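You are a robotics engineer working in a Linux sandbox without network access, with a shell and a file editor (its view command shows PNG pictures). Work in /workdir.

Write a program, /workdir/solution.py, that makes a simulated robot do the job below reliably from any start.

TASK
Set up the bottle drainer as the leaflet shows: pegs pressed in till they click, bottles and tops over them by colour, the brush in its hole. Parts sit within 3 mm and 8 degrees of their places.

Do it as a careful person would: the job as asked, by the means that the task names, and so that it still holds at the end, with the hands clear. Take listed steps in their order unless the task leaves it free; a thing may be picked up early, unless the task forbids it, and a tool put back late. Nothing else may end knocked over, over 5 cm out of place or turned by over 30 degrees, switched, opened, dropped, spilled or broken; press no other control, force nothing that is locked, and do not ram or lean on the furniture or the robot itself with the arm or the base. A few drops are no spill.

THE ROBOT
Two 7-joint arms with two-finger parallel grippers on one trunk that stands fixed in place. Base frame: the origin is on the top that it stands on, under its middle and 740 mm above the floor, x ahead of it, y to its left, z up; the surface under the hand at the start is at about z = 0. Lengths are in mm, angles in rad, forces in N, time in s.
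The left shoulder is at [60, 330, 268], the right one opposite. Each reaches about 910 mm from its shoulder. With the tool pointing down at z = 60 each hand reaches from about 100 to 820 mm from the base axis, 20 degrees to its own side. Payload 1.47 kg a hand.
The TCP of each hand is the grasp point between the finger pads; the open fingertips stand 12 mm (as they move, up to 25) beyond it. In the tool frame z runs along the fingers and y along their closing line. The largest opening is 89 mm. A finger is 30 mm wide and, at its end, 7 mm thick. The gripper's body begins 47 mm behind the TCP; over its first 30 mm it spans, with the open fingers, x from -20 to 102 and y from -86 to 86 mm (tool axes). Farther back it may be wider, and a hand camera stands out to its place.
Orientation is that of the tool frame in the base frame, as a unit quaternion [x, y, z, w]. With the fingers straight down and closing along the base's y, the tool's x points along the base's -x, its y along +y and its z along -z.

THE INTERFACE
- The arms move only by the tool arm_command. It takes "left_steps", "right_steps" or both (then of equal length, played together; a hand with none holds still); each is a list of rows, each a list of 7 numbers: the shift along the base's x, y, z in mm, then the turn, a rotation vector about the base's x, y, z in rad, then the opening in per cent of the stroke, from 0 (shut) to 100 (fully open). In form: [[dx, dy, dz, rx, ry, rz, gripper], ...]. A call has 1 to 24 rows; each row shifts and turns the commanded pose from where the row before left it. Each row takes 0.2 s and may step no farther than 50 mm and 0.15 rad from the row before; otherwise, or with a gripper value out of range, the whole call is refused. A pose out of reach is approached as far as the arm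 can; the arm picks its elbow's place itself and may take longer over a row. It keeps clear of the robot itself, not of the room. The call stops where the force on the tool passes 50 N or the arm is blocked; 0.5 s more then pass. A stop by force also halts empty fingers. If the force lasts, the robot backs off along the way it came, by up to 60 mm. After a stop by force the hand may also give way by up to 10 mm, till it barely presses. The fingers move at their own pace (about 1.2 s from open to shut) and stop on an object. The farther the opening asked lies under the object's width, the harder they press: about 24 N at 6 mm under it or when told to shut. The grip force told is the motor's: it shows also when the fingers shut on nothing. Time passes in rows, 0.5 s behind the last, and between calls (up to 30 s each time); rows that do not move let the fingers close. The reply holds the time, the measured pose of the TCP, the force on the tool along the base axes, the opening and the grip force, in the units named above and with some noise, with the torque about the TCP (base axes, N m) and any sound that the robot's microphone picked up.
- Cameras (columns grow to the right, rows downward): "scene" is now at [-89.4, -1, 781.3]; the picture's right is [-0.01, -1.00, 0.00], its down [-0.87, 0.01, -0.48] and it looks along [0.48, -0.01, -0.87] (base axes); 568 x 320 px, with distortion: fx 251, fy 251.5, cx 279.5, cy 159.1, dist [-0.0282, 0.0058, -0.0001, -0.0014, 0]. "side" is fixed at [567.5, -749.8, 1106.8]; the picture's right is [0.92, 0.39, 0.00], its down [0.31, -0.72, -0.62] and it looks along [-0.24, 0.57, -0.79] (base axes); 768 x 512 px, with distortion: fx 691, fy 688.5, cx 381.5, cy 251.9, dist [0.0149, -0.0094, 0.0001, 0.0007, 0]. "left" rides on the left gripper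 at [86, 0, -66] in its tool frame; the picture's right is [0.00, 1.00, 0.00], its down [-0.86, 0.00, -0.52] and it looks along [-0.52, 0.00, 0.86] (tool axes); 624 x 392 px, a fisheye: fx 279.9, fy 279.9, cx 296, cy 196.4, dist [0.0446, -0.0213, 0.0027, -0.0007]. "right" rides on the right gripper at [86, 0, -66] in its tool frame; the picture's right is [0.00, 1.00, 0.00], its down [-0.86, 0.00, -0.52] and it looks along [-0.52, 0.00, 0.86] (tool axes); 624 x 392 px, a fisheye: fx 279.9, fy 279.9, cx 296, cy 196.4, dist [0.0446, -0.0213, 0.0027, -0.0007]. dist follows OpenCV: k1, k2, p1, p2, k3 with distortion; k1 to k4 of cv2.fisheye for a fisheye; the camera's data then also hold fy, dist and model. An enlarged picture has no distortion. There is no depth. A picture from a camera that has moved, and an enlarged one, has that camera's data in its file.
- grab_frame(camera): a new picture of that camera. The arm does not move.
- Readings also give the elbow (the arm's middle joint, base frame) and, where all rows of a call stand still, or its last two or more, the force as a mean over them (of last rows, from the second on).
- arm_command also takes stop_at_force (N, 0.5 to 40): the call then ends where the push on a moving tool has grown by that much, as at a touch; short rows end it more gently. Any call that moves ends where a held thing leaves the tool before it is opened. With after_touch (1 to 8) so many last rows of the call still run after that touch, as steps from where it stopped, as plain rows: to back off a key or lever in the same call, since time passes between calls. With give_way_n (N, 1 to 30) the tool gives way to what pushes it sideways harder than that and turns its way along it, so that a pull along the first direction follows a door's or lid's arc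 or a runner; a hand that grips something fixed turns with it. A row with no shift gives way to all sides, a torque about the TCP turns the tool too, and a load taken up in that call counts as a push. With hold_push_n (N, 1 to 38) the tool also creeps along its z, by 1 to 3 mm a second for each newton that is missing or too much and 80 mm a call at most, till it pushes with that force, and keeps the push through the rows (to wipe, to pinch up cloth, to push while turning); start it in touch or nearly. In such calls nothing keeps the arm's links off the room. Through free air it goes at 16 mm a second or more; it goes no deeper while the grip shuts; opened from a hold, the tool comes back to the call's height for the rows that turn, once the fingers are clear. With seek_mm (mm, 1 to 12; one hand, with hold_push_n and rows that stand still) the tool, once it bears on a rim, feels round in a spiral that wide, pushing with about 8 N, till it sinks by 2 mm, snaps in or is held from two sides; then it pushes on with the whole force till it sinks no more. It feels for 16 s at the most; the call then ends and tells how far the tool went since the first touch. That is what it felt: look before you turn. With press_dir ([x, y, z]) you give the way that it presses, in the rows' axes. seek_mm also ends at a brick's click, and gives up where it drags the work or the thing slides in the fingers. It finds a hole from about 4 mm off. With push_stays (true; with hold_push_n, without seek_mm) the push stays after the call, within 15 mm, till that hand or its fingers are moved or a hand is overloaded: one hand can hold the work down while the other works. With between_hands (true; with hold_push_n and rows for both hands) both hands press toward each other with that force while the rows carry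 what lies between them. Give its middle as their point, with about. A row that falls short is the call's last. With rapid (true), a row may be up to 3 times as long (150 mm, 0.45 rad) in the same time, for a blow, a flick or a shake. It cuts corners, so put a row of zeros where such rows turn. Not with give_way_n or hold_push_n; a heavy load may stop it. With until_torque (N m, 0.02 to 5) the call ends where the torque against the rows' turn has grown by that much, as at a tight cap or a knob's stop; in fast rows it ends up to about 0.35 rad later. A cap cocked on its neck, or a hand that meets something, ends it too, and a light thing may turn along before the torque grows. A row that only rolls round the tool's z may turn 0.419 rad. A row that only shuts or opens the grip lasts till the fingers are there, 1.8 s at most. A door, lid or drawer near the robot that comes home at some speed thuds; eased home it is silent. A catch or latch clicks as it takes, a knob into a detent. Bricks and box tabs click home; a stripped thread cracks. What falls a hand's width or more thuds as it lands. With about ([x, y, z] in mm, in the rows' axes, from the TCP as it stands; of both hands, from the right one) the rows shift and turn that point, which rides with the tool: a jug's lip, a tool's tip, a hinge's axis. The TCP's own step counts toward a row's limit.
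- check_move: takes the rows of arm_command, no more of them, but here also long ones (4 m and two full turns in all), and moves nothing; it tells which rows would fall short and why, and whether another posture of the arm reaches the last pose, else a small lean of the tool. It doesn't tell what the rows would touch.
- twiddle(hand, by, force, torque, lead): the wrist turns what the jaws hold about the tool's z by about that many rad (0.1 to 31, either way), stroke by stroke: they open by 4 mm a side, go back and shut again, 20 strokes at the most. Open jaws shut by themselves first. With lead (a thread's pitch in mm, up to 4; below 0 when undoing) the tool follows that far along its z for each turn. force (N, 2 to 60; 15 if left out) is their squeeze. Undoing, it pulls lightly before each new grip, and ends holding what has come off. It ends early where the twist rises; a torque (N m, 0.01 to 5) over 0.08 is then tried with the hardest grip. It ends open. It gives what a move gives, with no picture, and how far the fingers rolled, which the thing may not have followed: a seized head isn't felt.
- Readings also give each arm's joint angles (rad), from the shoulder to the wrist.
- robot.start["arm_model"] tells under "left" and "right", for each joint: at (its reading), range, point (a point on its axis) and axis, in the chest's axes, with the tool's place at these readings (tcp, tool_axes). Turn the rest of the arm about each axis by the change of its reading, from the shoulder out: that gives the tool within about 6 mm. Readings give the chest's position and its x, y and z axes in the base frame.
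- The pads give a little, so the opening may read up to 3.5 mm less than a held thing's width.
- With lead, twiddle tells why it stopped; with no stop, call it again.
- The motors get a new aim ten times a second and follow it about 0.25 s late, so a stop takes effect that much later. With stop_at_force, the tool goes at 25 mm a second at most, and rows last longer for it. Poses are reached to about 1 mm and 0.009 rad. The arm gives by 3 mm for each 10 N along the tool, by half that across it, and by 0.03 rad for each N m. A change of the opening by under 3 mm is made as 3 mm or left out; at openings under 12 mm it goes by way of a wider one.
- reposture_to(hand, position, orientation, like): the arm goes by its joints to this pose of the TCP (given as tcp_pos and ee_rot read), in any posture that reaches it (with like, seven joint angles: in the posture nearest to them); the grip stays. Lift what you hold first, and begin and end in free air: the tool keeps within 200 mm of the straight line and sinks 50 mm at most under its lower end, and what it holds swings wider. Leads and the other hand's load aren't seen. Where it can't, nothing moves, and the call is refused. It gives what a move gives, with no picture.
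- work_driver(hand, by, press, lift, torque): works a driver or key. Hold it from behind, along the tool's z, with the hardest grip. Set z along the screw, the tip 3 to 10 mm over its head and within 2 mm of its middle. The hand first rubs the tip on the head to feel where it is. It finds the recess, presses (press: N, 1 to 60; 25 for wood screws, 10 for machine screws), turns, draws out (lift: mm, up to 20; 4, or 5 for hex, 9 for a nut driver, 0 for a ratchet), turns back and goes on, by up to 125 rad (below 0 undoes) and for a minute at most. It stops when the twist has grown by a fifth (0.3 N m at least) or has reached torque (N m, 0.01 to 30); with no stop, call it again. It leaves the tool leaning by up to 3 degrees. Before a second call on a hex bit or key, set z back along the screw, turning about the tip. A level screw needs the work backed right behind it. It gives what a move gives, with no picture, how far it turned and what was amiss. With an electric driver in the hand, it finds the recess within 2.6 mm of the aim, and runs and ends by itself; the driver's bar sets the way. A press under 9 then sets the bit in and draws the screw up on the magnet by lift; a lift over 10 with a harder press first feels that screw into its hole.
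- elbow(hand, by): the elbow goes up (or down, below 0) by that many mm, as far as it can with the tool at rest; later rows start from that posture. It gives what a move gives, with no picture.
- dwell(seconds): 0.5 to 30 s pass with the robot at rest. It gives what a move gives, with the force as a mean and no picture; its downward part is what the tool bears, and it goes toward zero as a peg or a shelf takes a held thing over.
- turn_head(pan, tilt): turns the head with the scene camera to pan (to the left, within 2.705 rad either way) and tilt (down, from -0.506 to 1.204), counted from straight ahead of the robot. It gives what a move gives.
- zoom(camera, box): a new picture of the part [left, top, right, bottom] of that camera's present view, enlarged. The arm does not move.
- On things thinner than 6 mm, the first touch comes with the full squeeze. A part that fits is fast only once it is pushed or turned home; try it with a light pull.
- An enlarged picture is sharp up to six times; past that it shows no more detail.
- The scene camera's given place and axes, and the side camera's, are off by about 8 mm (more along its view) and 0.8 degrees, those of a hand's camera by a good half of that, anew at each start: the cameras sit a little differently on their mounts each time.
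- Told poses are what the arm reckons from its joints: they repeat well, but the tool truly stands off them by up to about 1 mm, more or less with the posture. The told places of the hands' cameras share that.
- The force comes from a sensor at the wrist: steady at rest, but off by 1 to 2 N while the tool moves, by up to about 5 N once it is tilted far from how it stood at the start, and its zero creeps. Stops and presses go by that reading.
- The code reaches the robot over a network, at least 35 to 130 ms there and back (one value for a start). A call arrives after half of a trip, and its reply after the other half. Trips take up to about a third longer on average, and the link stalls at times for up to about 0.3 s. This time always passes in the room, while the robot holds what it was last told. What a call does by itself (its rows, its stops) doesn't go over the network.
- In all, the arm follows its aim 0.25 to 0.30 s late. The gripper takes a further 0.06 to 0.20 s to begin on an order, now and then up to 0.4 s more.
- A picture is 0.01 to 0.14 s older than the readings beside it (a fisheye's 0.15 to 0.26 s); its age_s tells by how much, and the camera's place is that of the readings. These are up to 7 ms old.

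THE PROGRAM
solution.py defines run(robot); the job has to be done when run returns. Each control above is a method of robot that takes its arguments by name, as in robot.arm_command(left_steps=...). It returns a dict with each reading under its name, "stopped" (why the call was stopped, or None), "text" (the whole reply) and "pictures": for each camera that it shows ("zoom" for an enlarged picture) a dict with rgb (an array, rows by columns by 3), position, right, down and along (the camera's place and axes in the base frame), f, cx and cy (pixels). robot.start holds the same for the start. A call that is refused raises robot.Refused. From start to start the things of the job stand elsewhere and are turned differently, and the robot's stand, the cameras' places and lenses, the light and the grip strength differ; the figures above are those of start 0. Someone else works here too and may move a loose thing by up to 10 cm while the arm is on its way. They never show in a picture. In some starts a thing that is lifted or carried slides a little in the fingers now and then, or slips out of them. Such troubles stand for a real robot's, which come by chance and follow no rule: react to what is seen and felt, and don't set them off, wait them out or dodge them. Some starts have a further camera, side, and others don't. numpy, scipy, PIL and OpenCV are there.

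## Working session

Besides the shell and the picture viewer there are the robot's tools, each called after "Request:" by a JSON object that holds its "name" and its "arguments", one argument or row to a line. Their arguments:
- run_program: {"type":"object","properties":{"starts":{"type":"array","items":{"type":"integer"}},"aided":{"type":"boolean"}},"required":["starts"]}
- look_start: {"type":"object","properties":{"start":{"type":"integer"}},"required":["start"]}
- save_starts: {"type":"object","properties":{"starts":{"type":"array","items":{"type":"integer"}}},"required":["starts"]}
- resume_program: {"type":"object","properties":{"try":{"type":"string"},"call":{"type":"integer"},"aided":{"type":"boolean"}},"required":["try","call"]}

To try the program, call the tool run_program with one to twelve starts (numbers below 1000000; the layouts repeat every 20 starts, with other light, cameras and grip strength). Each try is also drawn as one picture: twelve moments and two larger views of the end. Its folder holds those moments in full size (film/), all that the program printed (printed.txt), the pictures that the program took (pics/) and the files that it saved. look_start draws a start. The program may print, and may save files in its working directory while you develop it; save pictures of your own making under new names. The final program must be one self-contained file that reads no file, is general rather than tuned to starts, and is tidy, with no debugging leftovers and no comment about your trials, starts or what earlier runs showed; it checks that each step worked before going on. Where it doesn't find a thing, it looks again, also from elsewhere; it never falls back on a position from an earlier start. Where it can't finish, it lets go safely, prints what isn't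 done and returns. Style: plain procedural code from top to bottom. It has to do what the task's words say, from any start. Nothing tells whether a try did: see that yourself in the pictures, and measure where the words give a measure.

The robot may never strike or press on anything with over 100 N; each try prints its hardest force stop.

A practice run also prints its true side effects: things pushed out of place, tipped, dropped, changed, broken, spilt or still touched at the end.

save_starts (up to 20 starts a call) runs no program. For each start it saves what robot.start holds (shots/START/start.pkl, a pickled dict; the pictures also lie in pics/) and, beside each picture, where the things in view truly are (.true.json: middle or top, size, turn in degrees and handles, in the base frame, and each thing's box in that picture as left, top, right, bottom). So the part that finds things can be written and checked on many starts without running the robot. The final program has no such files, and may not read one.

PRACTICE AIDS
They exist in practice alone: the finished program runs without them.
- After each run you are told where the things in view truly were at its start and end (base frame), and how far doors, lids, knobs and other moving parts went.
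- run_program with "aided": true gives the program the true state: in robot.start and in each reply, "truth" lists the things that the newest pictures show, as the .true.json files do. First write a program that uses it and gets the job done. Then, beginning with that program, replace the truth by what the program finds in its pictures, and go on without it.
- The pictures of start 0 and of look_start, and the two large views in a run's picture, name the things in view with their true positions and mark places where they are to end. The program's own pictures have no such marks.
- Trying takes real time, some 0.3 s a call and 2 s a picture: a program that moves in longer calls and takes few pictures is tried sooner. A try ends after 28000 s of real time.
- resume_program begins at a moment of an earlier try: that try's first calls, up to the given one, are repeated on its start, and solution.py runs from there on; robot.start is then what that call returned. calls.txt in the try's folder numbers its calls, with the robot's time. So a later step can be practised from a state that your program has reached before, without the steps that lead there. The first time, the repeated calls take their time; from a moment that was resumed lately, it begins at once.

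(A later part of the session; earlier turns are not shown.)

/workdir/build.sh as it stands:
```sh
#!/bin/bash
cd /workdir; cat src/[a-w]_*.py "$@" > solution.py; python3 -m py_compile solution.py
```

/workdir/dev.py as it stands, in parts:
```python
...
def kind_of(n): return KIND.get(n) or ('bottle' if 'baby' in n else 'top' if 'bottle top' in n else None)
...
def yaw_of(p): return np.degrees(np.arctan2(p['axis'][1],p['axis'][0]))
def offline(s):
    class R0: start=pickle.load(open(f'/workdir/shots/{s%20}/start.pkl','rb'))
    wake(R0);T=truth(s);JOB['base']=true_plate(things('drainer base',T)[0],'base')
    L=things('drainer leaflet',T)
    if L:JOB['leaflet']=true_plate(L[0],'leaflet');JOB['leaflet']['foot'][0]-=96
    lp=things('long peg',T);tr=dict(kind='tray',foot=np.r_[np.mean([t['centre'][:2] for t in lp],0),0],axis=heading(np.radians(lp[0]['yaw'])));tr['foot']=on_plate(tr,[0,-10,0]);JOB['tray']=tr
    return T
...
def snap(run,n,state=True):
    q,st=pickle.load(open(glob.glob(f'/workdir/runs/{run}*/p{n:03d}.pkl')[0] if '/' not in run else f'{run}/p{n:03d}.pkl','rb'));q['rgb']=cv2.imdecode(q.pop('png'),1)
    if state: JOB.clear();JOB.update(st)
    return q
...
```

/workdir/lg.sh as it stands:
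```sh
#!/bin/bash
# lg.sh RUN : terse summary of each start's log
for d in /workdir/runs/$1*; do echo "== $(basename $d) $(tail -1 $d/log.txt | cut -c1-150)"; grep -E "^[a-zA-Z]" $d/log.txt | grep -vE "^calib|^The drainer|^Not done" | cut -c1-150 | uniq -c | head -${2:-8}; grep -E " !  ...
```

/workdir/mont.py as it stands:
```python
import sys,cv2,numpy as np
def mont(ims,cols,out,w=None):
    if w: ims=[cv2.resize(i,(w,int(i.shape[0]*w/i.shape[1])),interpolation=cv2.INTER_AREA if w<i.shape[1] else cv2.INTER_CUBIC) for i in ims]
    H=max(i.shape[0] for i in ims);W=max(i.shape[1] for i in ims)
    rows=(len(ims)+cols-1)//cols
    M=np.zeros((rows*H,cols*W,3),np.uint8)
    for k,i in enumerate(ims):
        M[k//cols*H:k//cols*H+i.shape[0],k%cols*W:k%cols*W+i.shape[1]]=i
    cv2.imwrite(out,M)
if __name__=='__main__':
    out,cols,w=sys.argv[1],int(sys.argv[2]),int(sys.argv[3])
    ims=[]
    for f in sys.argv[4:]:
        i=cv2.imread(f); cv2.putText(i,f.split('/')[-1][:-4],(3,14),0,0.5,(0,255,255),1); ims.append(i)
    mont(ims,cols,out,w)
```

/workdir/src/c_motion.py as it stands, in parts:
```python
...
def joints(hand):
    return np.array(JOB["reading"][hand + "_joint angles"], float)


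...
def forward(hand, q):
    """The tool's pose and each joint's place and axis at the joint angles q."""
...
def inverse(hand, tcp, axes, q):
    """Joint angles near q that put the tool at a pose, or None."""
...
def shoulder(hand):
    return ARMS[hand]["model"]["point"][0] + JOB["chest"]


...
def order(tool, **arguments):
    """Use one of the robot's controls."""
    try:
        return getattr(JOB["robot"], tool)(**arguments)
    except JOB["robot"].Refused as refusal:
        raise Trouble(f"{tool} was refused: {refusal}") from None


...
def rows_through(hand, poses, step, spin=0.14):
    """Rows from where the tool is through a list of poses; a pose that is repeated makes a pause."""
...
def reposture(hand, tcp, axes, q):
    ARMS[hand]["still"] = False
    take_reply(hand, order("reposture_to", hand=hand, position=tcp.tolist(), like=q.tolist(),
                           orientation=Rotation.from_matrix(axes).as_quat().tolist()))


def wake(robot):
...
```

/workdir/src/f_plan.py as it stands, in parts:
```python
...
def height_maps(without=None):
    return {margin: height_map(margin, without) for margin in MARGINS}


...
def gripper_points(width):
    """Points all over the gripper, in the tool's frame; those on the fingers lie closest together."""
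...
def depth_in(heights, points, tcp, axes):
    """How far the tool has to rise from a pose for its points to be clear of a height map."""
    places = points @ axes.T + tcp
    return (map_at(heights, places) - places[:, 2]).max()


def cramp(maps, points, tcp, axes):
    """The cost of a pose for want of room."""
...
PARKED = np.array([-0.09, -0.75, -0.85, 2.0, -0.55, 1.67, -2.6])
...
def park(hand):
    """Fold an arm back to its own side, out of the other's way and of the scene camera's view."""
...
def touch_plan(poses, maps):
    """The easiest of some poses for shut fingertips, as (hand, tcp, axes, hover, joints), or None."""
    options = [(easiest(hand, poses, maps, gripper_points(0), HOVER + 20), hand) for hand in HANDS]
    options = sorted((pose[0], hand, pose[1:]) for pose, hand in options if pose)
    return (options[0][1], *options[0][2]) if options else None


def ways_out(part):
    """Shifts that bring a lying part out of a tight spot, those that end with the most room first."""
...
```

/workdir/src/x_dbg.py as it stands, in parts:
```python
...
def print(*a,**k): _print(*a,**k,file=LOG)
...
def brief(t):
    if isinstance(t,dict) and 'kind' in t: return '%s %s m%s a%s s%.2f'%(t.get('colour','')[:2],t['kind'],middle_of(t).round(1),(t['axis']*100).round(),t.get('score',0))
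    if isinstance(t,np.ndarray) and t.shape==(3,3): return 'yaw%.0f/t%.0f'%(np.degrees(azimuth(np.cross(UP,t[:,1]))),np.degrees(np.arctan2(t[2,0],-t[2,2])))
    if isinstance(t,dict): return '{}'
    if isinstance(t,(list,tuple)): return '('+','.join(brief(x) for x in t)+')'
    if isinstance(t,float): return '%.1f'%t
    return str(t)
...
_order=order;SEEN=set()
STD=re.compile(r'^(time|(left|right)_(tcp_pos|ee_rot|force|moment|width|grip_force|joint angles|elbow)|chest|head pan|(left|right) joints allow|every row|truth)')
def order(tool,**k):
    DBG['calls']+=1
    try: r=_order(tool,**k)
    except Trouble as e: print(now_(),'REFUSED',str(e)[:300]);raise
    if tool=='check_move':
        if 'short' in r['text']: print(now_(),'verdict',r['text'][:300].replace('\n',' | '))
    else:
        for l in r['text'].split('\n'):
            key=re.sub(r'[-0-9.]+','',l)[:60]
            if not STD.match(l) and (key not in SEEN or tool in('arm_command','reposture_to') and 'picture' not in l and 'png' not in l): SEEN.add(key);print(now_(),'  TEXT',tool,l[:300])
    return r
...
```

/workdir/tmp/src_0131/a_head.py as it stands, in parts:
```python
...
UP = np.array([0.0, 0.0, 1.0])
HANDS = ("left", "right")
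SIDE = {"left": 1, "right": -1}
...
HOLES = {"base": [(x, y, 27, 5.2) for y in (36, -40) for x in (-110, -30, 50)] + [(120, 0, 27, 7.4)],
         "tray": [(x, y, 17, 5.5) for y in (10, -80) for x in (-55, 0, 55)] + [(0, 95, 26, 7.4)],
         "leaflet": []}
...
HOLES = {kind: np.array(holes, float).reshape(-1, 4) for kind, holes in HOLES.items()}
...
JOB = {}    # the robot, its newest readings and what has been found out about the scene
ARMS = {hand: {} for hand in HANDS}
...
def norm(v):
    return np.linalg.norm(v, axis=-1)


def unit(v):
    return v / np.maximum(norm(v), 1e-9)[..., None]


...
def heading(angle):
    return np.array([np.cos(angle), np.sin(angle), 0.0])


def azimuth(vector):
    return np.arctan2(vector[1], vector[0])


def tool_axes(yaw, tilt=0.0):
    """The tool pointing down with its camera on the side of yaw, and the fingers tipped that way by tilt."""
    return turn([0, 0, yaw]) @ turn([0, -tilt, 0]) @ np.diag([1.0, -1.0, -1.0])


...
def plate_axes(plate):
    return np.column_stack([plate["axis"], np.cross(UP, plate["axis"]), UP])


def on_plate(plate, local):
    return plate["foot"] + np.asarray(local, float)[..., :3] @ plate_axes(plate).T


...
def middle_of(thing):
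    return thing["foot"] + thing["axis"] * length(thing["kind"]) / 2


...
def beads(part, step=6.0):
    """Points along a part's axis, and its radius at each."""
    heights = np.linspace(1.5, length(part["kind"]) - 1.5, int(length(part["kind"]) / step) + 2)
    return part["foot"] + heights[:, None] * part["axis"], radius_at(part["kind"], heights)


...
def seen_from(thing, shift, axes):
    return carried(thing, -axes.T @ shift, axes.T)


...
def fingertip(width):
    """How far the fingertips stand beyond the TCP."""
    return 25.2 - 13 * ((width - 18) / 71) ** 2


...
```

Request:
{"name": "run_program", "arguments": {
  "starts": [0,1,3,5],
  "aided": true
}}

```text
start 0: the program ran to its end; ended at 678 s after 388 calls; force stops 0; side effects: none; picture: runs/020_start0/film.png
truly, at the start (base frame, mm): drainer base middle [294.0, -50.0, 14.0], turned -176.0 degrees; pink baby bottle middle [347.0, -344.0, 57.0], turned -78.0 degrees; pink bottle top middle [414.0, -239.0, 30.0], turned -78.0 degrees; green baby bottle middle [433.0, -325.0, 57.0], turned -78.0 degrees; green bottle top middle [214.0, -265.0, 30.0], turned -129.0 degrees; blue baby bottle middle [241.0, -365.0, 57.0], turned 169.0 degrees; blue bottle top middle [328.0, -258.0, 30.0], turned -78.0 degrees; teat brush middle [446.0, 292.0, 79.0], turned -87.0 degrees; long peg middle [358.0, 343.0, 54.0], turned -87.0 degrees; long peg middle [361.0, 288.0, 54.0], turned -87.0 degrees; long peg middle [363.0, 233.0, 54.0], turned -87.0 degrees; short peg middle [253.0, 364.0, 11.0], turned -19.0 degrees; short peg middle [225.0, 310.0, 11.0], turned 104.0 degrees; short peg middle [273.0, 229.0, 24.0], turned -87.0 degrees; drainer leaflet middle [615.0, -38.0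, 133.0], turned -91.0 degrees; grey tray middle [351.0, 288.0, 13.0], turned -87.0 degrees
truly, at the end (base frame, mm): drainer base middle [292.0, -48.0, 14.0], turned -176.0 degrees; pink baby bottle middle [347.0, -344.0, 57.0], turned -78.0 degrees; pink bottle top middle [414.0, -239.0, 30.0], turned -78.0 degrees; green baby bottle middle [433.0, -325.0, 57.0], turned -78.0 degrees; green bottle top middle [214.0, -265.0, 30.0], turned -129.0 degrees; blue baby bottle middle [241.0, -365.0, 57.0], turned 169.0 degrees; blue bottle top middle [328.0, -258.0, 30.0], turned -78.0 degrees; teat brush middle [446.0, 292.0, 79.0], turned -87.0 degrees; long peg middle [325.0, -82.0, 63.0], turned -27.0 degrees; long peg middle [245.0, -87.0, 63.0], turned -86.0 degrees; long peg middle [405.0, -76.0, 63.0], turned -89.0 degrees; short peg middle [254.0, 366.0, 11.0], turned 71.0 degrees; short peg middle [320.0, -6.0, 34.0], turned 103.0 degrees; short peg middle [399.0, 0.0, 33.0], turned -100.0 degrees; glass brush middle [350.0, -785.0, 99.0], turned -90.0 degrees; orange t-shirt middle [159.0, 714.0, 32.0], its own corners (two of the hem, then the upper outer ends) [[71.0, 706.0, 2.0], [144.0, 719.0, 1.0], [204.0, 616.0, 1.0], [100.0, 790.0, 1.0]], the middle of its top edge [246.0, 691.0, 2.0], 21% lying open

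start 1: the program ran to its end; ended at 682 s after 327 calls; force stops 0; side effects: none; picture: runs/020_start1/film.png
truly, at the start (base frame, mm): drainer base middle [385.0, 42.0, 14.0], turned -88.0 degrees; pink baby bottle middle [337.0, -326.0, 57.0], turned -86.0 degrees; pink bottle top middle [418.0, -232.0, 30.0], turned -86.0 degrees; green baby bottle middle [425.0, -320.0, 57.0], turned -86.0 degrees; green bottle top middle [230.0, -233.0, 30.0], turned 75.0 degrees; blue baby bottle middle [225.0, -321.0, 57.0], turned 107.0 degrees; blue bottle top middle [330.0, -239.0, 30.0], turned -86.0 degrees; teat brush middle [435.0, 330.0, 79.0], turned -90.0 degrees; long peg middle [350.0, 385.0, 54.0], turned -90.0 degrees; long peg middle [350.0, 330.0, 54.0], turned -90.0 degrees; long peg middle [350.0, 275.0, 54.0], turned -90.0 degrees; short peg middle [260.0, 385.0, 24.0], turned -90.0 degrees; short peg middle [257.0, 357.0, 11.0], turned -45.0 degrees; short peg middle [260.0, 275.0, 24.0], turned -90.0 degrees; grey tray middle [340.0, 330.0, 13.0], turned -90.0 degrees; drainer leaflet middle [609.0, 22.0, 133.0], turned -88.0 degrees
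truly, at the end (base frame, mm): drainer base middle [381.0, 45.0, 14.0], turned -88.0 degrees; pink baby bottle middle [337.0, -326.0, 57.0], turned -86.0 degrees; pink bottle top middle [418.0, -232.0, 30.0], turned -86.0 degrees; green baby bottle middle [425.0, -320.0, 57.0], turned -86.0 degrees; green bottle top middle [230.0, -233.0, 30.0], turned 75.0 degrees; blue baby bottle middle [225.0, -321.0, 57.0], turned 107.0 degrees; blue bottle top middle [330.0, -239.0, 30.0], turned -86.0 degrees; teat brush middle [435.0, 330.0, 79.0], turned -90.0 degrees; long peg middle [416.0, 76.0, 63.0], turned -90.0 degrees; long peg middle [419.0, -4.0, 64.0], turned -90.0 degrees; long peg middle [413.0, 156.0, 63.0], turned -90.0 degrees; short peg middle [340.0, 73.0, 34.0], turned 135.0 degrees; short peg middle [256.0, 356.0, 11.0], turned -134.0 degrees; short peg middle [337.0, 153.0, 34.0], turned -16.0 degrees; glass brush middle [350.0, -735.0, 99.0], turned -90.0 degrees; orange t-shirt middle [159.0, 764.0, 32.0], its own corners (two of the hem, then the upper outer ends) [[71.0, 756.0, 2.0], [144.0, 769.0, 1.0], [204.0, 666.0, 1.0], [100.0, 840.0, 1.0]], the middle of its top edge [246.0, 741.0, 2.0], 21% lying open

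start 3: the program ran to its end; ended at 1386 s after 950 calls; force stops 0; side effects: none; picture: runs/020_start3/film.png
truly, at the start (base frame, mm): drainer base middle [288.0, 90.0, 14.0], turned -94.0 degrees; pink baby bottle middle [357.0, -258.0, 57.0], turned -84.0 degrees; pink bottle top middle [436.0, -161.0, 30.0], turned -84.0 degrees; green baby bottle middle [445.0, -249.0, 57.0], turned -84.0 degrees; green bottle top middle [261.0, -179.0, 30.0], turned -84.0 degrees; blue baby bottle middle [101.0, -231.0, 53.0], turned 35.0 degrees; blue bottle top middle [348.0, -170.0, 30.0], turned -84.0 degrees; teat brush middle [435.0, 380.0, 79.0], turned -90.0 degrees; long peg middle [350.0, 435.0, 54.0], turned -90.0 degrees; long peg middle [350.0, 380.0, 54.0], turned -90.0 degrees; long peg middle [350.0, 325.0, 54.0], turned -90.0 degrees; short peg middle [307.0, 431.0, 11.0], turned -110.0 degrees; short peg middle [223.0, 363.0, 11.0], turned -42.0 degrees; short peg middle [260.0, 325.0, 24.0], turned -90.0 degrees; grey tray middle [340.0, 380.0, 13.0], turned -90.0 degrees; drainer leaflet middle [615.0, 85.0, 133.0], turned -90.0 degrees
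truly, at the end (base frame, mm): drainer base middle [284.0, 93.0, 14.0], turned -94.0 degrees; pink baby bottle middle [328.0, 199.0, 80.0], turned -84.0 degrees; pink bottle top middle [251.0, 204.0, 53.0], turned -55.0 degrees; green baby bottle middle [321.0, 121.0, 80.0], turned -85.0 degrees; green bottle top middle [246.0, 125.0, 53.0], turned 22.0 degrees; blue baby bottle middle [317.0, 40.0, 80.0], turned -100.0 degrees; blue bottle top middle [240.0, 45.0, 53.0], turned 20.0 degrees; teat brush middle [276.0, -27.0, 82.0], turned -165.0 degrees; long peg middle [322.0, 120.0, 63.0], turned -90.0 degrees; long peg middle [317.0, 41.0, 64.0], turned -90.0 degrees; long peg middle [327.0, 200.0, 63.0], turned -90.0 degrees; short peg middle [246.0, 125.0, 33.0], turned -136.0 degrees; short peg middle [241.0, 45.0, 33.0], turned -122.0 degrees; short peg middle [251.0, 205.0, 33.0], turned -90.0 degrees; glass brush middle [350.0, -685.0, 99.0], turned -90.0 degrees; steel beaker middle [265.0, -685.0, 57.0], turned -90.0 degrees

start 5: the program ran to its end; ended at 917 s after 710 calls; force stops 0; side effects: none; picture: runs/020_start5/film.png
truly, at the start (base frame, mm): drainer base middle [278.0, 177.0, 14.0], turned -13.0 degrees; pink baby bottle middle [291.0, -194.0, 57.0], turned -94.0 degrees; pink bottle top middle [385.0, -112.0, 30.0], turned -94.0 degrees; green baby bottle middle [379.0, -200.0, 57.0], turned -94.0 degrees; green bottle top middle [219.0, -87.0, 30.0], turned 139.0 degrees; blue baby bottle middle [32.0, -196.0, 53.0], turned -178.0 degrees; blue bottle top middle [297.0, -106.0, 30.0], turned -94.0 degrees; teat brush middle [383.0, 425.0, 79.0], turned -87.0 degrees; long peg middle [295.0, 476.0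, 54.0], turned -87.0 degrees; long peg middle [298.0, 421.0, 54.0], turned -87.0 degrees; long peg middle [301.0, 366.0, 54.0], turned -87.0 degrees; short peg middle [171.0, 482.0, 11.0], turned 169.0 degrees; short peg middle [208.0, 416.0, 24.0], turned -87.0 degrees; short peg middle [211.0, 361.0, 24.0], turned -87.0 degrees; drainer leaflet middle [562.0, 147.0, 133.0], turned -89.0 degrees; grey tray middle [288.0, 420.0, 13.0], turned -87.0 degrees
truly, at the end (base frame, mm): drainer base middle [272.0, 181.0, 14.0], turned -14.0 degrees; pink baby bottle middle [173.0, 242.0, 80.0], turned -109.0 degrees; pink bottle top middle [385.0, -112.0, 30.0], turned -94.0 degrees; green baby bottle middle [252.0, 223.0, 80.0], turned 176.0 degrees; green bottle top middle [219.0, -87.0, 30.0], turned 139.0 degrees; blue baby bottle middle [32.0, -196.0, 53.0], turned -178.0 degrees; blue bottle top middle [297.0, -106.0, 30.0], turned -94.0 degrees; teat brush middle [383.0, 425.0, 79.0], turned -87.0 degrees; long peg middle [173.0, 242.0, 63.0], turned 167.0 degrees; long peg middle [329.0, 205.0, 63.0], turned -88.0 degrees; long peg middle [251.0, 223.0, 63.0], turned -87.0 degrees; short peg middle [311.0, 131.0, 34.0], turned -105.0 degrees; short peg middle [156.0, 168.0, 34.0], turned -163.0 degrees; short peg middle [233.0, 149.0, 34.0], turned -149.0 degrees; glass brush middle [300.0, -635.0, 99.0], turned -90.0 degrees; steel beaker middle [215.0, -635.0, 57.0], turned -90.0 degrees
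```

```bash
cd /workdir; ./lg.sh 020 8; for s in 0 1 5; do echo "--- $s"; tail -22 runs/020_start$s/log.txt | grep -v "photo" | cut -c1-230; done; grep -h TEXT runs/020*/log.txt | sed 's/^ *[0-9]* #[0-9]* *//' | cut -c1-160 | sed 's/[-0-9.]\+/N/g' | sort | uniq -c | sort -rn | head -20
```

```text
== 020_start0 Not done: short peg in hole 6, pink bottle, green bottle, blue bottle, pink top, green top, blue top, yellow brush
     16 short peg in hole 6: there is no way to take the short peg
== 020_start1 Not done: short peg in hole 6, pink bottle, green bottle, blue bottle, pink top, green top, blue top, yellow brush
     16 short peg in hole 6: there is no way to take the short peg
== 020_start3 The drainer is set up.
      4 blue bottle: the left hand does not get over that place
== 020_start5 Not done: blue bottle, pink top, green top, blue top, yellow brush
      1 pink bottle: the bottle cannot be carried there
     16 blue bottle: the left hand does not get over that place
--- 0
short peg in hole 6: there is no way to take the short peg
  631 #382   TEXT arm_command left_mean force: [0.13, -0.08, 0.07]
  631 #382   TEXT arm_command right_mean force: [-0.32, 0.58, -0.02]
  639 #382 drag_out (pe short peg m[252.6 364.3  11. ] a[-94.  34.  -0.] s0.92) -> False
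short peg in hole 6: there is no way to take the short peg
  639 #383   TEXT arm_command left_mean force: [0.18, -0.1, 0.07]
  639 #383   TEXT arm_command right_mean force: [-0.32, 0.55, -0.01]
  648 #383 drag_out (pe short peg m[252.6 364.3  11. ] a[-94.  34.  -0.] s0.92) -> False
short peg in hole 6: there is no way to take the short peg
  648 #384   TEXT arm_command left_mean force: [0.2, -0.16, 0.1]
  648 #384   TEXT arm_command right_mean force: [-0.32, 0.5, -0.04]
  656 #384 drag_out (pe short peg m[252.6 364.3  11. ] a[-94.  34.  -0.] s0.92) -> False
short peg in hole 6: there is no way to take the short peg
  656 #385   TEXT arm_command left_mean force: [0.2, -0.17, 0.1]
  656 #385   TEXT arm_command right_mean force: [-0.35, 0.46, -0.07]
  664 #385 drag_out (pe short peg m[252.6 364.3  11. ] a[-94.  34.  -0.] s0.92) -> False
short peg in hole 6: there is no way to take the short peg
  664 #386   TEXT arm_command left_mean force: [0.22, -0.15, 0.08]
  664 #386   TEXT arm_command right_mean force: [-0.34, 0.43, -0.08]
  672 #386 fill (5) -> False
  678 #388 reposture (left,[120. 690. 380.],yaw-100/t0,[-0.1 -0.8 -0.8  2.  -0.6  1.7 -2.6]) -> None
Not done: short peg in hole 6, pink bottle, green bottle, blue bottle, pink top, green top, blue top, yellow brush
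--- 1
short peg in hole 6: there is no way to take the short peg
  604 #321   TEXT arm_command left_mean force: [0.88, -0.16, -0.32]
  604 #321   TEXT arm_command right_mean force: [-0.42, 0.71, 0.34]
  619 #321 drag_out (pe short peg m[256.6 355.9  11. ] a[-70.  71.  -0.] s0.90) -> False
short peg in hole 6: there is no way to take the short peg
  619 #322   TEXT arm_command left_mean force: [0.95, -0.17, -0.42]
  619 #322   TEXT arm_command right_mean force: [-0.47, 0.67, 0.4]
  634 #322 drag_out (pe short peg m[256.6 355.9  11. ] a[-70.  71.  -0.] s0.90) -> False
short peg in hole 6: there is no way to take the short peg
  634 #323   TEXT arm_command left_mean force: [0.91, -0.11, -0.37]
  634 #323   TEXT arm_command right_mean force: [-0.4, 0.63, 0.41]
  648 #323 drag_out (pe short peg m[256.6 355.9  11. ] a[-70.  71.  -0.] s0.90) -> False
short peg in hole 6: there is no way to take the short peg
  648 #324   TEXT arm_command left_mean force: [0.96, -0.15, -0.39]
  648 #324   TEXT arm_command right_mean force: [-0.53, 0.56, 0.44]
  663 #324 drag_out (pe short peg m[256.6 355.9  11. ] a[-70.  71.  -0.] s0.90) -> False
short peg in hole 6: there is no way to take the short peg
  663 #325   TEXT arm_command left_mean force: [0.99, -0.19, -0.32]
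  663 #325   TEXT arm_command right_mean force: [-0.46, 0.63, 0.37]
  678 #325 fill (5) -> False
  682 #327 reposture (left,[120. 690. 380.],yaw-100/t0,[-0.1 -0.8 -0.8  2.  -0.6  1.7 -2.6]) -> None
Not done: short peg in hole 6, pink bottle, green bottle, blue bottle, pink top, green top, blue top, yellow brush
--- 5
  899 #699 close_look (bl bottle m[  32.6 -196.    53.2] a[ -0.   0. 100.] s0.94,left,[  32.6 -195.9   88.6],yaw90/t-0,[  32.6 -195.9  155.2],[ 1.1  0.3  0.6  1.9 -0.2  1.  -3. ]) RAISED the left hand does not get over that place
  899 #699 take (bl bottle m[  32.6 -196.    53.2] a[ -0.   0. 100.] s0.94,{}) RAISED the left hand does not get over that place
blue bottle: the left hand does not get over that place
  899 #700   TEXT arm_command left_mean force: [0.04, 0.16, -0.25]
  899 #700   TEXT arm_command right_mean force: [0.61, 0.27, 0.45]
  900 #700 PLAN bl bottle m[  32.6 -196.    53.2] a[ -0.   0. 100.] s0.94 left cost 1.4 w61 pick ([  32.4 -196.2   91.6],yaw45/t-14) place ([328.2 204.9 118.4],yaw-30/t-14) 
  906 #703   TEXT arm_command left_mean force: [-0.01, 0.05, -0.44]
  906 #703   TEXT arm_command right_mean force: [0.58, 0.23, 0.34]
  908 #705 verdict left hand would fall short: row 16, 17 (row 16: the arm would meet the other arm; short by 229.0 mm and 0.0 rad; no clear posture reaches the last pose from here; it does with the tool turned by [-0.175, -0.175,
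  908 #706   TEXT arm_command left_mean force: [0.08, 0.15, -0.19]
  908 #706   TEXT arm_command right_mean force: [0.57, 0.23, 0.4]
  909 #707 REFUSED reposture_to was refused: it found no way there; nothing moved
  909 #707 reposture (left,[  32.4 -196.2  287.8],yaw45/t-14,[ 1.6  0.  -0.   1.9  0.2  1.1  2.3]) RAISED reposture_to was refused: it found no way there; nothing moved
  909 #707 close_look (bl bottle m[  32.6 -196.    53.2] a[ -0.   0. 100.] s0.94,left,[  32.4 -196.2   91.6],yaw45/t-14,[  32.4 -196.2  158.3],[ 1.6  0.2 -0.   2.1  0.3  0.7  2.2]) RAISED the left hand does not get over that place
  909 #707 take (bl bottle m[  32.6 -196.    53.2] a[ -0.   0. 100.] s0.94,{}) RAISED the left hand does not get over that place
blue bottle: the left hand does not get over that place
  910 #708 fill (8) -> False
  910 #709   TEXT arm_command left_mean force: [0.08, 0.06, -0.27]
  910 #709   TEXT arm_command right_mean force: [0.59, 0.2, 0.38]
  917 #710 reposture (left,[120. 690. 380.],yaw-100/t0,[-0.1 -0.8 -0.8  2.  -0.6  1.7 -2.6]) -> None
Not done: blue bottle, pink top, green top, blue top, yellow brush
    464 TEXT arm_command right_mean force: [N, N, N]
    464 TEXT arm_command left_mean force: [N, N, N]
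     22 TEXT arm_command heard: snap
      4 TEXT zoom N times; it has an f, cx and cy of its own
      4 TEXT grab_frame taken
      2 TEXT arm_command left hand out of reach, approached as far as the arm can: row N (row N: the arm is stretched; short by N mm and N rad)
      1 TEXT arm_command right hand out of reach, approached as far as the arm can: row N (row N: the arm is stretched; short by N mm and N rad)
```

```bash
cd /workdir && sed -i "s/force|moment|width/force|mean force|moment|width/; s/|every row|truth)/|every row|truth|heard)/" src/x_dbg.py; for r in runs/020*; do sed -i '/mean force/d;/heard: snap/d' $r/log.txt; done; grep -n -B8 -A3 "cannot be carried" runs/020_start5/log.txt | cut -c1-330; echo; grep -E "PLAN bl bottle|verdict" runs/020_start5/log.txt | cut -c1-250 | tail -34 | head -14; echo; grep -B2 -A2 "out of reach" runs/020*/log.txt | cut -c1-220
cat > tmp/t.py <<'EOF'
from dev import *
for s in (0,1):
    n=len(glob.glob(f'runs/020_start{s}/p*.pkl'));snap(f'runs/020_start{s}',n);st=dict(JOB);offline(s);JOB.update(st);JOB['filled']=[0,1,2,3,4]
    p=[p for p in JOB['loose'] if p['kind']=='short peg'][0];print(brief(p),brief(seen_from(p,JOB['tray']['foot'],plate_axes(JOB['tray']))))
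    W=ways_out(p);print(len(W),[w.round() for w in W[:5]])
    M=height_maps(p);top=middle_of(p)+(6.9+fingertip(0))*UP
    print([depth_in(h,gripper_points(0),top,tool_axes(0)) for h in M.values()],fingertip(0),gripper_points(0)[:,2].max())
EOF
PYTHONPATH=. python3 tmp/t.py
```

```text
169-  628 #441 reposture (right,[173.3 241.8 343.7],yaw105/t15,[ 1.4  0.2 -0.   1.6  0.1  1.2 -0.5]) -> None
170-  628 #442 verdict right hand would fall short: row 2 (row 2: the arm would meet the other arm; short by 113.0 mm and 0.0 rad; another posture of the arm reaches the last pose)
171-  628 #443 verdict right hand would fall short: row 17 (row 17: the arm would meet the other arm; short by 96.0 mm and 0.0 rad; no clear posture reaches the last pose from here; it does with the tool turned by [-0.07, 0.244, 0.0] rad about the base axes)
172-  632 #445 reposture (right,[173.5 242.2 343.7],yaw-165/t15,[ 1.3  0.6 -0.   0.9  0.2  1.8 -2.1]) -> None
173-  632 #446 verdict right hand would fall short: row 2 (row 2: the arm would meet the other arm; short by 97.0 mm and 0.0 rad; no clear posture reaches the last pose from here; it does with the tool turned by [-0.07, 0.244, 0.0] rad about the base axes)
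174-  632 #447 verdict right hand would fall short: row 17 (row 17: the arm would meet the other arm; short by 99.0 mm and 0.0 rad; no clear posture reaches the last pose from here; it does with the tool turned by [0.0, 0.262, 0.0] rad about the base axes)
175-  634 #449 reposture (right,[173.5 242.1 343.7],yaw180/t15,[ 1.3  0.5 -0.   1.1  0.3  1.7 -1.9]) -> None
176-  634 #450 verdict right hand would fall short: row 2 (row 2: the arm would meet the other arm; short by 98.0 mm and 0.0 rad; no clear posture reaches the last pose from here; it does with the tool turned by [0.0, 0.262, 0.0] rad about the base axes)
177:  634 #450 install (right,6) RAISED the bottle cannot be carried there
178:pink bottle: the bottle cannot be carried there
179-  645 #455 photo 43 right
180-  646 #456 held bottle foot [-23.    0.   88.6] -> [-24.2   0.   89.8] dax [-1.   0.  -0.2] s0.92  TRUE d[ 0.4 -0.1  1.8] tilt0 z[146.0, 252.0]
181-  659 #464 descend (right,[ 292.6 -195.5  101. ],yaw-45/t14,[-24.2   0.   89.8]) -> True

  855 #615 verdict left hand would fall short: row 3, 4, 5, 6, 7, 8, 9, 10, 11, 12, 13, 14, 15, 16 (row 3: the arm is stretched; short by 20.0 mm and 0.14 rad; no clear posture reaches the last pose from here)
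  856 #618 verdict left hand would fall short: row 3, 4, 5, 6, 7, 8, 9, 10, 11, 12, 13, 14, 15, 16, 17 (row 3: the arm is stretched; short by 16.0 mm and 0.14 rad; no clear posture reaches the last pose from here; it does with the tool turned by [-0.
  858 #621 PLAN bl bottle m[  32.6 -196.    53.2] a[ -0.   0. 100.] s0.94 left cost 1.2 w61 pick ([  32.7 -196.2   91.6],yaw120/t-14) place ([328.2 204.9 118.4],yaw-30/t-14) 
  858 #622 verdict left hand would fall short: row 3, 4, 5, 6, 7, 8, 9, 10, 11, 12, 13, 14, 15, 16 (row 3: the arm is stretched; short by 15.0 mm and 0.087 rad; no clear posture reaches the last pose from here; it does with the tool turned by [0.262,
  861 #627 PLAN bl bottle m[  32.6 -196.    53.2] a[ -0.   0. 100.] s0.94 left cost 1.2 w61 pick ([  32.4 -196.2   91.6],yaw-135/t14) place ([328.7 204.9 118.4],yaw15/t14) 
  866 #631 verdict left hand would fall short: row 16, 17 (row 16: the arm would meet the other arm; short by 230.0 mm and 0.0 rad; no clear posture reaches the last pose from here; it does with the tool turned by [-0.175, -0.175, 0.07] rad about the
  869 #634 PLAN bl bottle m[  32.6 -196.    53.2] a[ -0.   0. 100.] s0.94 left cost 1.2 w61 pick ([  32.4 -196.2   91.6],yaw60/t-14) place ([328.2 204.9 118.4],yaw-30/t-14) 
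  869 #635 verdict left hand would fall short: row 16 (row 16: the arm would meet the other arm; short by 60.0 mm and 0.0 rad; no clear posture reaches the last pose from here)
  870 #638 verdict left hand would fall short: row 16, 17 (row 16: the arm would meet the other arm; short by 197.0 mm and 0.0 rad; no clear posture reaches the last pose from here; it does with the tool turned by [-0.122, -0.227, 0.07] rad about the
  872 #641 PLAN bl bottle m[  32.6 -196.    53.2] a[ -0.   0. 100.] s0.94 left cost 1.2 w61 pick ([  32.6 -195.9   88.6],yaw-120/t0) place ([328.5 204.8 115.4],yaw-30/t0) 
  872 #642 verdict left hand would fall short: row 16 (row 16: the arm would meet the other arm; short by 29.0 mm and 0.0 rad; no clear posture reaches the last pose from here)
  873 #645 verdict left hand would fall short: row 16 (row 16: the arm would meet the other arm; short by 266.0 mm and 0.0 rad; no clear posture reaches the last pose from here; it does with the tool turned by [-0.244, -0.07, 0.0] rad about the base 
  874 #648 verdict left hand would fall short: row 16, 17 (row 16: the arm would meet the other arm; short by 7.0 mm and 0.0 rad; no clear posture reaches the last pose from here; it does with the tool turned by [-0.244, -0.07, 0.0] rad about the bas
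  876 #651 PLAN bl bottle m[  32.6 -196.    53.2] a[ -0.   0. 100.] s0.94 left cost 1.2 w61 pick ([  32.6 -195.9   88.6],yaw105/t-0) place ([328.5 204.8 115.4],yaw-30/t0) 

runs/020_start0/log.txt-  437 #294 let_go (right) -> pe short peg m[314.2 256.5  10.5] a[87. 50. -0.] s0.00
runs/020_start0/log.txt-  437 #294 PLAN pe short peg m[314.2 256.5  10.5] a[87. 50. -0.] s1.00 left cost 2.3 w23 pick ([324.3 262.3  33.6],yaw30/t-23) place ([321.3  14.9  51.2],yaw-90/t67) 
runs/020_start0/log.txt:  437 #295   TEXT arm_command right hand out of reach, approached as far as the arm can: row 5 (row 5: the arm is stretched; short by 8.0 mm and 0.0 rad)
runs/020_start0/log.txt-  443 #296 reposture (right,[ 120. -690.  380.],yaw100/t0,[-0.1 -0.8 -0.8  2.  -0.6  1.7 -2.6]) -> None
runs/020_start0/log.txt-  452 #300 photo 33 left
--
runs/020_start3/log.txt-  917 #616 reposture (left,[ 169.7 -249.9  287.8],yaw75/t-29,[ 1.4  0.1 -0.1  1.9  0.4  0.7  2.4]) -> None
runs/020_start3/log.txt-  917 #617 verdict left hand would fall short: row 1 (row 1: the arm would meet the other arm; short by 128.0 mm and 0.0 rad; another posture of the arm reaches the last pose)
runs/020_start3/log.txt:  917 #618   TEXT arm_command left hand out of reach, approached as far as the arm can: row 13 (row 13: the arm is stretched; short by 18.0 mm and 0.0 rad)
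runs/020_start3/log.txt-  922 #619 reposture (left,[  34.5 -213.7  599.7],yaw75/t-29,[1.3 0.2 0.4 0.9 0.  1.6 2.9]) -> None
runs/020_start3/log.txt-  924 #623 photo 69 left
--
runs/020_start3/log.txt-blue bottle: the left hand does not get over that place
runs/020_start3/log.txt-  925 #626 PLAN bl bottle m[ 102.1 -231.8   53.1] a[  0.   0. 100.] s0.90 left cost 2.1 w61 pick ([ 104.4 -223.1   90.8],yaw-105/t57) place ([310.7  33.6 117.7],yaw45/t57) 
runs/020_start3/log.txt:  925 #627   TEXT arm_command left hand out of reach, approached as far as the arm can: row 2 (row 2: the arm is stretched; short by 21.0 mm and 0.0 rad)
runs/020_start3/log.txt-  931 #628 reposture (left,[  36.8 -205.   764. ],yaw-105/t57,[ 1.3  0.1  0.2  0.8  0.2  1.3 -0.2]) -> None
runs/020_start3/log.txt-  933 #632 photo 70 leftTraceback (most recent call last):
  File "/workdir/tmp/t.py", line 1, in <module>
    from dev import *
  File "/workdir/dev.py", line 2, in <module>
    exec(''.join(open(f).read() for f in sorted(glob.glob('/workdir/src/[a-w]_*.py'))))
    ~~~~^^^^^^^^^^^^^^^^^^^^^^^^^^^^^^^^^^^^^^^^^^^^^^^^^^^^^^^^^^^^^^^^^^^^^^^^^^^^^^^
  File "<string>", line 10, in <module>
ModuleNotFoundError: No module named 'cv2'
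```

```bash
cd /workdir; printf '#!/bin/bash\ncd /workdir; PYTHONPATH=.:$PYTHONPATH exec python3 "$@"\n' > py; chmod +x py; ./py tmp/t.py; ls runs/020_start5/film; cat > tmp/t2.py <<'EOF'
from dev import *
for s in range(20):
    T=offline(s);o=[]
    for t in T:
        k=kind_of(t['name'])
        if k in('bottle','top'):
            d=norm((np.array(t['centre'])-shoulder('right'))[:2])
            if d<200:o.append('%s%s r%.0f'%(t['name'][:1]+k[0],np.array(t['centre'][:2]).astype(int),d))
    H=on_plate(JOB['base'],HOLES['base'])
    for h in HANDS:
        d=norm((H-shoulder(h))[:,:2])
        if d.min()<230:o.append('hole%d %s r%.0f'%(d.argmin(),h,d.min()))
    print(s,JOB['base']['foot'][:2],round(yaw_of(JOB['base'])),o)
for h in HANDS:
    q=inverse(h,np.array([120.,SIDE[h]*690,380]),tool_axes(-SIDE[h]*1.74),PARKED);print(q,forward(h,q)[2])
print(ARMS['right']['model']['range'])
EOF
./py tmp/t2.py
```

```text
pe short peg m[252.6 364.3  11. ] a[-94.  34.  -0.] s0.92 pe short peg m[-80.9 -95.1  11. ] a[-39. -92.  -0.] s0.92
59 [array([24.,  0.,  0.]), array([22.,  0.,  0.]), array([20.,  0.,  0.]), array([-15.,  -4.,   0.]), array([18.,  0.,  0.])]
[np.float64(-13.881500847564979), np.float64(-9.881500847564979), np.float64(-9.881500847564979), np.float64(-0.881500847564979), np.float64(-0.881500847564979)] 24.364451497718704 24.364451497718704
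pe short peg m[256.6 355.9  11. ] a[-70.  71.  -0.] s0.90 pe short peg m[-27.3 -83.6  11. ] a[-71. -70.  -0.] s0.90
68 [array([-21.,  12.,   0.]), array([-19.,  11.,   0.]), array([-17.,  10.,   0.]), array([-23.,   6.,   0.]), array([-16.,   9.,   0.])]
[np.float64(-13.873665750889941), np.float64(-13.873665750889941), np.float64(-9.873665750889941), np.float64(-0.8736657508899413), np.float64(-0.8736657508899413)] 24.364451497718704 24.364451497718704
00_0s.png
01_27s.png
02_76s.png
03_112s.png
04_171s.png
05_214s.png
06_298s.png
07_374s.png
08_512s.png
09_640s.png
10_836s.png
11_917s.png
0 [294. -50.] -176 ['gt[ 214 -265] r167', 'bb[ 241 -365] r184']
1 [385.  42.] -88 ['gt[ 230 -233] r196', 'bb[ 225 -321] r165']
2 [278.  49.] -132 ['gt[ 119 -233] r113', 'bb[ 182 -343] r123']
3 [288.  90.] -94 ['bb[ 101 -231] r107']
4 [279.  21.] -112 ['gt[ 184 -206] r175', 'bb[ 175 -296] r120']
5 [278. 177.] -13 ['bb[  32 -196] r137', 'hole0 left r151']
6 [280. -67.] 6 ['bb[ 177 -359] r120']
7 [331. 120.] -17 ['bb[ 157 -194] r167', 'hole0 left r227']
8 [330.  81.] 82 ['gt[ 153 -179] r177']
9 [262.  77.] 15 ['gt[ 116 -246] r101', 'bb[ 195 -315] r136']
10 [300. 149.] -33 ['gt[ 136 -173] r174', 'hole0 left r190']
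11 [296. 108.] -18 ['bb[ 225 -243] r187', 'hole0 left r210']
12 [302.   8.] 158 ['bb[ 181 -386] r134']
13 [ 315. -228.] -23 ['bb[  53 -523] r193', 'hole3 right r175']
14 [328.  88.] -26 ['bb[ 125 -226] r123']
15 [298. 134.] 35 []
16 [294.  60.] -3 ['gt[ 124 -172] r171', 'bb[ 177 -257] r138']
17 [293.  79.] -125 ['bb[ 163 -209] r159']
18 [309.  87.] 108 ['gt[ 167 -189] r177', 'bb[ 227 -288] r172']
19 [249.  32.] 42 ['gt[  58 -226] r104', 'bb[ 206 -333] r146']
[-0.08 -0.73 -0.85  1.93 -0.53  1.72 -2.61] [[  60.    330.    268.1 ]
 [  60.    330.    268.1 ]
 [-134.12  314.18  487.07]
 [-111.45  355.44  510.18]
 [  70.93  631.95  626.83]
 [  70.93  631.95  626.83]
 [ 119.92  690.05  529.8 ]]
[-0.08 -0.73 -0.85  1.93 -0.53  1.72 -2.61] [[  60.   -330.    268.1 ]
 [  60.   -330.    268.1 ]
 [-134.11 -314.14  487.01]
 [-111.45 -355.5   510.16]
 [  70.98 -631.92  626.8 ]
 [  70.98 -631.92  626.8 ]
 [ 120.01 -689.98  529.8 ]]
[[-3.05  3.05]
 [-2.02  2.06]
 [-3.05  3.05]
 [-0.05  3.16]
 [-3.05  3.05]
 [-1.66  3.11]
 [-3.05  3.05]]
```

```bash
cd /workdir && cat >> tmp/t.py <<'EOF'
    across=unit(np.cross(UP,p['axis']));print(across)
    centres, radii = beads(p, 2)
    crest = centres[:, 2] + radii > (centres[:, 2] + radii).max() - 0.3
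    top = centres[crest].mean(0) + (radii[crest].max() + fingertip(0)) * UP;print(top)
    ax=tool_axes(azimuth(across));print(cramp(M,gripper_points(0),top,ax),touch_plan([(top,ax)],M))
EOF
./py tmp/t.py | tail -4; grep -n "drag_out" runs/020_start0/log.txt | head -3;  grep -B6 -m1 "drag_out" runs/020_start0/log.txt | cut -c1-200
```

```text
[np.float64(-13.873665750889941), np.float64(-13.873665750889941), np.float64(-9.873665750889941), np.float64(-0.8736657508899413), np.float64(-0.8736657508899413)] 24.364451497718704 24.364451497718704
[-0.71 -0.7   0.  ]
[253.52 359.04  42.22]
0.0 None
148:  539 #370 drag_out (pe short peg m[252.6 364.3  11. ] a[-94.  34.  -0.] s0.92) -> False
150:  548 #371 drag_out (pe short peg m[252.6 364.3  11. ] a[-94.  34.  -0.] s0.92) -> False
152:  556 #372 drag_out (pe short peg m[252.6 364.3  11. ] a[-94.  34.  -0.] s0.92) -> False
        base m[292.5 -48.1   0. ] a[-100.   -7.    0.] s0.91
  525 #353 descend (left,[319.5  -6.   91.4],yaw-45/t0) -> True
  534 #366   ! snap None [320.7  -6.5  78.2] [-0.3  0.3 11.5]
  535 #366 feel 11.9:0,-0,-0 11.4:0,-0,-0 9.8:0,0,0 8.7:0,-0,-0 6.5:0,0,0 6.2:0,0,2 6.0:0,1,4 5.5:-0,0,6 4.9:0,1,8 4.3:-0,0,9 3.8:0,0,11 3.6:-1,3,15 0.8:-0,0,12 dxy [ 1.2 -0.5] CLICK
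  539 #370 press_home (4) -> True
  539 #370 fill (4) -> True
  539 #370 drag_out (pe short peg m[252.6 364.3  11. ] a[-94.  34.  -0.] s0.92) -> False
```

View /workdir/runs/020_start5/film/11_917s.png

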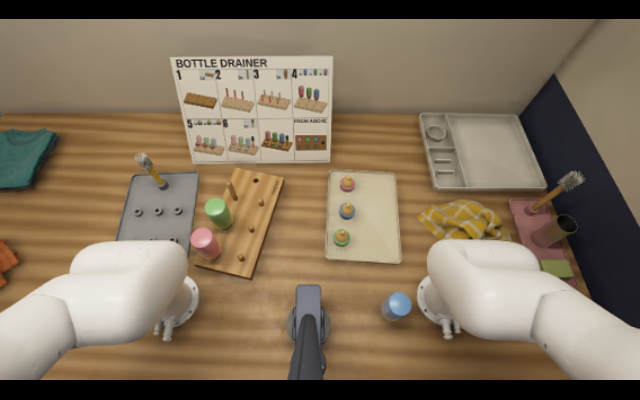

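```bash
cd /workdir && cat > tmp/t3.py <<'EOF'
from dev import *
offline(0)
for tcp,yaw,q0 in (((250,700,380),-1.0,[1.5,-0.8,-1.9,1.8,-0.8,1.8,-1]),((300,680,380),-1.0,[1.4,-0.7,-1.6,2.0,-0.7,1.6,-1]),((150,720,380),-1.57,[1.4,-0.5,-2.6,1.6,-0.3,1.8,0]),((120,690,380),-1.57,[1.5,-0.1,-2.9,1.7,0,1.5,0])):
    for y in (yaw,yaw+1.57,yaw+3.14):
        q=np.array(q0,float);_,now,_,hg=forward('left',q);ax=tool_axes(y);q[6]+=np.arctan2(np.cross(now[:,0],ax[:,0])@hg[6],now[:,0]@ax[:,0]);q[6]=(q[6]+np.pi)%(2*np.pi)-np.pi
        q=inverse('left',np.array(tcp,float),ax,q)
        if q is not None: print(tcp,round(y,2),q,forward('left',q)[2][3].round(),forward('left',q)[3][1].round(1))
print(forward('right',PARKED)[3][1],forward('left',PARKED)[3][1])
EOF
./py tmp/t3.py
```

```text
(250, 700, 380) -1.0 [ 0.46 -0.68 -1.05  1.77 -0.59  1.72 -1.57] [-67. 444. 512.] [0.4 0.9 0. ]
(250, 700, 380) 0.57 [ 0.49 -0.71 -1.05  1.77 -0.61  1.74  0.02] [-70. 451. 507.] [0.5 0.9 0. ]
(250, 700, 380) 2.14 [ 0.46 -0.68 -1.05  1.77 -0.59  1.72  1.57] [-67. 444. 512.] [0.4 0.9 0. ]
(300, 680, 380) -1.0 [ 0.71 -0.77 -1.07  1.73 -0.68  1.78 -1.38] [-51. 487. 495.] [0.7 0.8 0. ]
(300, 680, 380) 0.57 [ 0.72 -0.78 -1.07  1.73 -0.69  1.79  0.2 ] [-52. 490. 493.] [0.7 0.8 0. ]
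(300, 680, 380) 2.14 [ 0.71 -0.77 -1.07  1.73 -0.68  1.78  1.76] [-51. 487. 495.] [0.7 0.8 0. ]
(150, 720, 380) 0.0 [ 1.14  0.3  -2.6   1.86  0.15  1.54 -1.49] [103. 302. 561.] [0.9 0.4 0. ]
(150, 720, 380) 1.57 [ 1.13  0.3  -2.6   1.86  0.15  1.54  0.08] [103. 302. 561.] [0.9 0.4 0. ]
(120, 690, 380) 0.0 [ 1.46  0.38 -2.93  1.97  0.08  1.54 -1.48] [ 77. 272. 559.] [1.  0.1 0. ]
(120, 690, 380) 1.57 [ 1.46  0.38 -2.93  1.97  0.08  1.54  0.09] [ 77. 272. 559.] [1.  0.1 0. ]
[0.09 1.   0.  ] [-0.09  1.    0.  ]
```

```bash
cd /workdir && cat > src/x8.py <<'EOF'
import pickle
def ask(h,tcp,ax):
    rows=np.array(rows_through(h,[(tcp,ax)],np.inf,np.inf),float).tolist()
    t=order('check_move',**{h+'_steps':rows})['text']
    return ('would fall short' not in t or 'another posture of the arm reaches' in t),t
def run(robot):
    wake(robot);park('left');park('right');D={}
    P=np.array([120.,-690,380]);rng=np.random.default_rng(0)
    for name,q,yaw in (('A',PARKED,1.74),('C',[-1.4,-0.3,0,1.9,0,1.5,0],1.74-np.pi),('B',[1.46,0.38,-2.93,1.97,0.08,1.54,0.09],1.74-np.pi)):
        reposture('right',P,tool_axes(yaw),np.array(q,float));print(name,joints('right').round(2),JOB['reading']['right_elbow'])
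        out=[]
        for a in np.radians([0,30,60,90,120]):
            lo,hi=60,252
            for _ in range(6):
                r=(lo+hi)/2;ok,t=ask('left',shoulder('right')*[1,1,0]+r*heading(a)+[0,0,80],tool_axes(a+np.pi/2))
                lo,hi=(lo,r) if ok else (r,hi)
            out.append(hi)
        print(out)
        r=robot.grab_frame(camera='scene');cv2.imwrite(name+'.png',r['pictures']['scene']['rgb'][...,::-1])
    park_=PARKED;reposture('right',P,tool_axes(1.74),PARKED);L=[]
    for i in range(500):
        a,r=rng.uniform(-2.2,2.2),rng.uniform(85,240);tcp=shoulder('right')*[1,1,0]+r*heading(a)+[0,0,rng.uniform(30,120)]
        ax=tool_axes(rng.uniform(0,6.28),rng.choice([0,0,.25,-.25,.5,-.5,.75,1.0]));L.append(('right',tcp,ax,*ask('right',tcp,ax)))
    for i in range(150):
        a,r=rng.uniform(-1.7,1.7),rng.uniform(50,200);tcp=r*heading(a)+[0,0,rng.uniform(30,120)]
        ax=tool_axes(rng.uniform(0,6.28),rng.choice([0,0,.25,-.25,.5,-.5,.75,1.0]));L.append(('right',tcp,ax,*ask('right',tcp,ax)))
    pickle.dump(L,open('oracle.pkl','wb'))
EOF
./build.sh src/x8.py
```

```text
(no output)
```

Request:
{"name": "run_program", "arguments": {
  "starts": [5],
  "aided": true
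}}

```text
start 5: the program ran to its end; ended at 92 s after 751 calls; force stops 2, the hardest at 69 N; side effects: none; picture: runs/021_start5/film.png
truly, at the start (base frame, mm): drainer base middle [278.0, 177.0, 14.0], turned -13.0 degrees; pink baby bottle middle [291.0, -194.0, 57.0], turned -94.0 degrees; pink bottle top middle [385.0, -112.0, 30.0], turned -94.0 degrees; green baby bottle middle [379.0, -200.0, 57.0], turned -94.0 degrees; green bottle top middle [219.0, -87.0, 30.0], turned 139.0 degrees; blue baby bottle middle [32.0, -196.0, 53.0], turned -178.0 degrees; blue bottle top middle [297.0, -106.0, 30.0], turned -94.0 degrees; teat brush middle [383.0, 425.0, 79.0], turned -87.0 degrees; long peg middle [295.0, 476.0, 54.0], turned -87.0 degrees; long peg middle [298.0, 421.0, 54.0], turned -87.0 degrees; long peg middle [301.0, 366.0, 54.0], turned -87.0 degrees; short peg middle [171.0, 482.0, 11.0], turned 169.0 degrees; short peg middle [208.0, 416.0, 24.0], turned -87.0 degrees; short peg middle [211.0, 361.0, 24.0], turned -87.0 degrees; drainer leaflet middle [562.0, 147.0, 133.0], turned -89.0 degrees; grey tray middle [288.0, 420.0, 13.0], turned -87.0 degrees
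truly, at the end (base frame, mm): drainer base middle [278.0, 177.0, 14.0], turned -13.0 degrees; pink baby bottle middle [291.0, -194.0, 57.0], turned -94.0 degrees; pink bottle top middle [385.0, -112.0, 30.0], turned -94.0 degrees; green baby bottle middle [379.0, -200.0, 57.0], turned -94.0 degrees; green bottle top middle [219.0, -87.0, 30.0], turned 139.0 degrees; blue baby bottle middle [32.0, -196.0, 53.0], turned -178.0 degrees; blue bottle top middle [297.0, -106.0, 30.0], turned -94.0 degrees; teat brush middle [383.0, 425.0, 79.0], turned -87.0 degrees; long peg middle [295.0, 476.0, 54.0], turned -87.0 degrees; long peg middle [298.0, 421.0, 54.0], turned -87.0 degrees; long peg middle [301.0, 366.0, 54.0], turned -87.0 degrees; short peg middle [171.0, 482.0, 11.0], turned 169.0 degrees; short peg middle [208.0, 416.0, 24.0], turned -87.0 degrees; short peg middle [211.0, 361.0, 24.0], turned -87.0 degrees; glass brush middle [300.0, -635.0, 99.0], turned -90.0 degrees; steel beaker middle [215.0, -635.0, 57.0], turned -90.0 degrees
A [-0.04 -0.75 -0.86  1.93 -0.55  1.74 -2.58] [-117.0, -361.9, 504.9]
[159.0, 156.0, 159.0, 180.0, 192.0]
C [-1.23 -0.51 -0.04  2.08 -0.1   1.46 -0.25] [25.2, -238.1, 549.0]
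[174.0, 183.0, 186.0, 168.0, 159.0]
B [-0.8  -0.58 -0.46  2.09 -0.04  1.5  -0.22] [-40.0, -260.0, 538.8]
[162.0, 171.0, 183.0, 189.0, 168.0]
```

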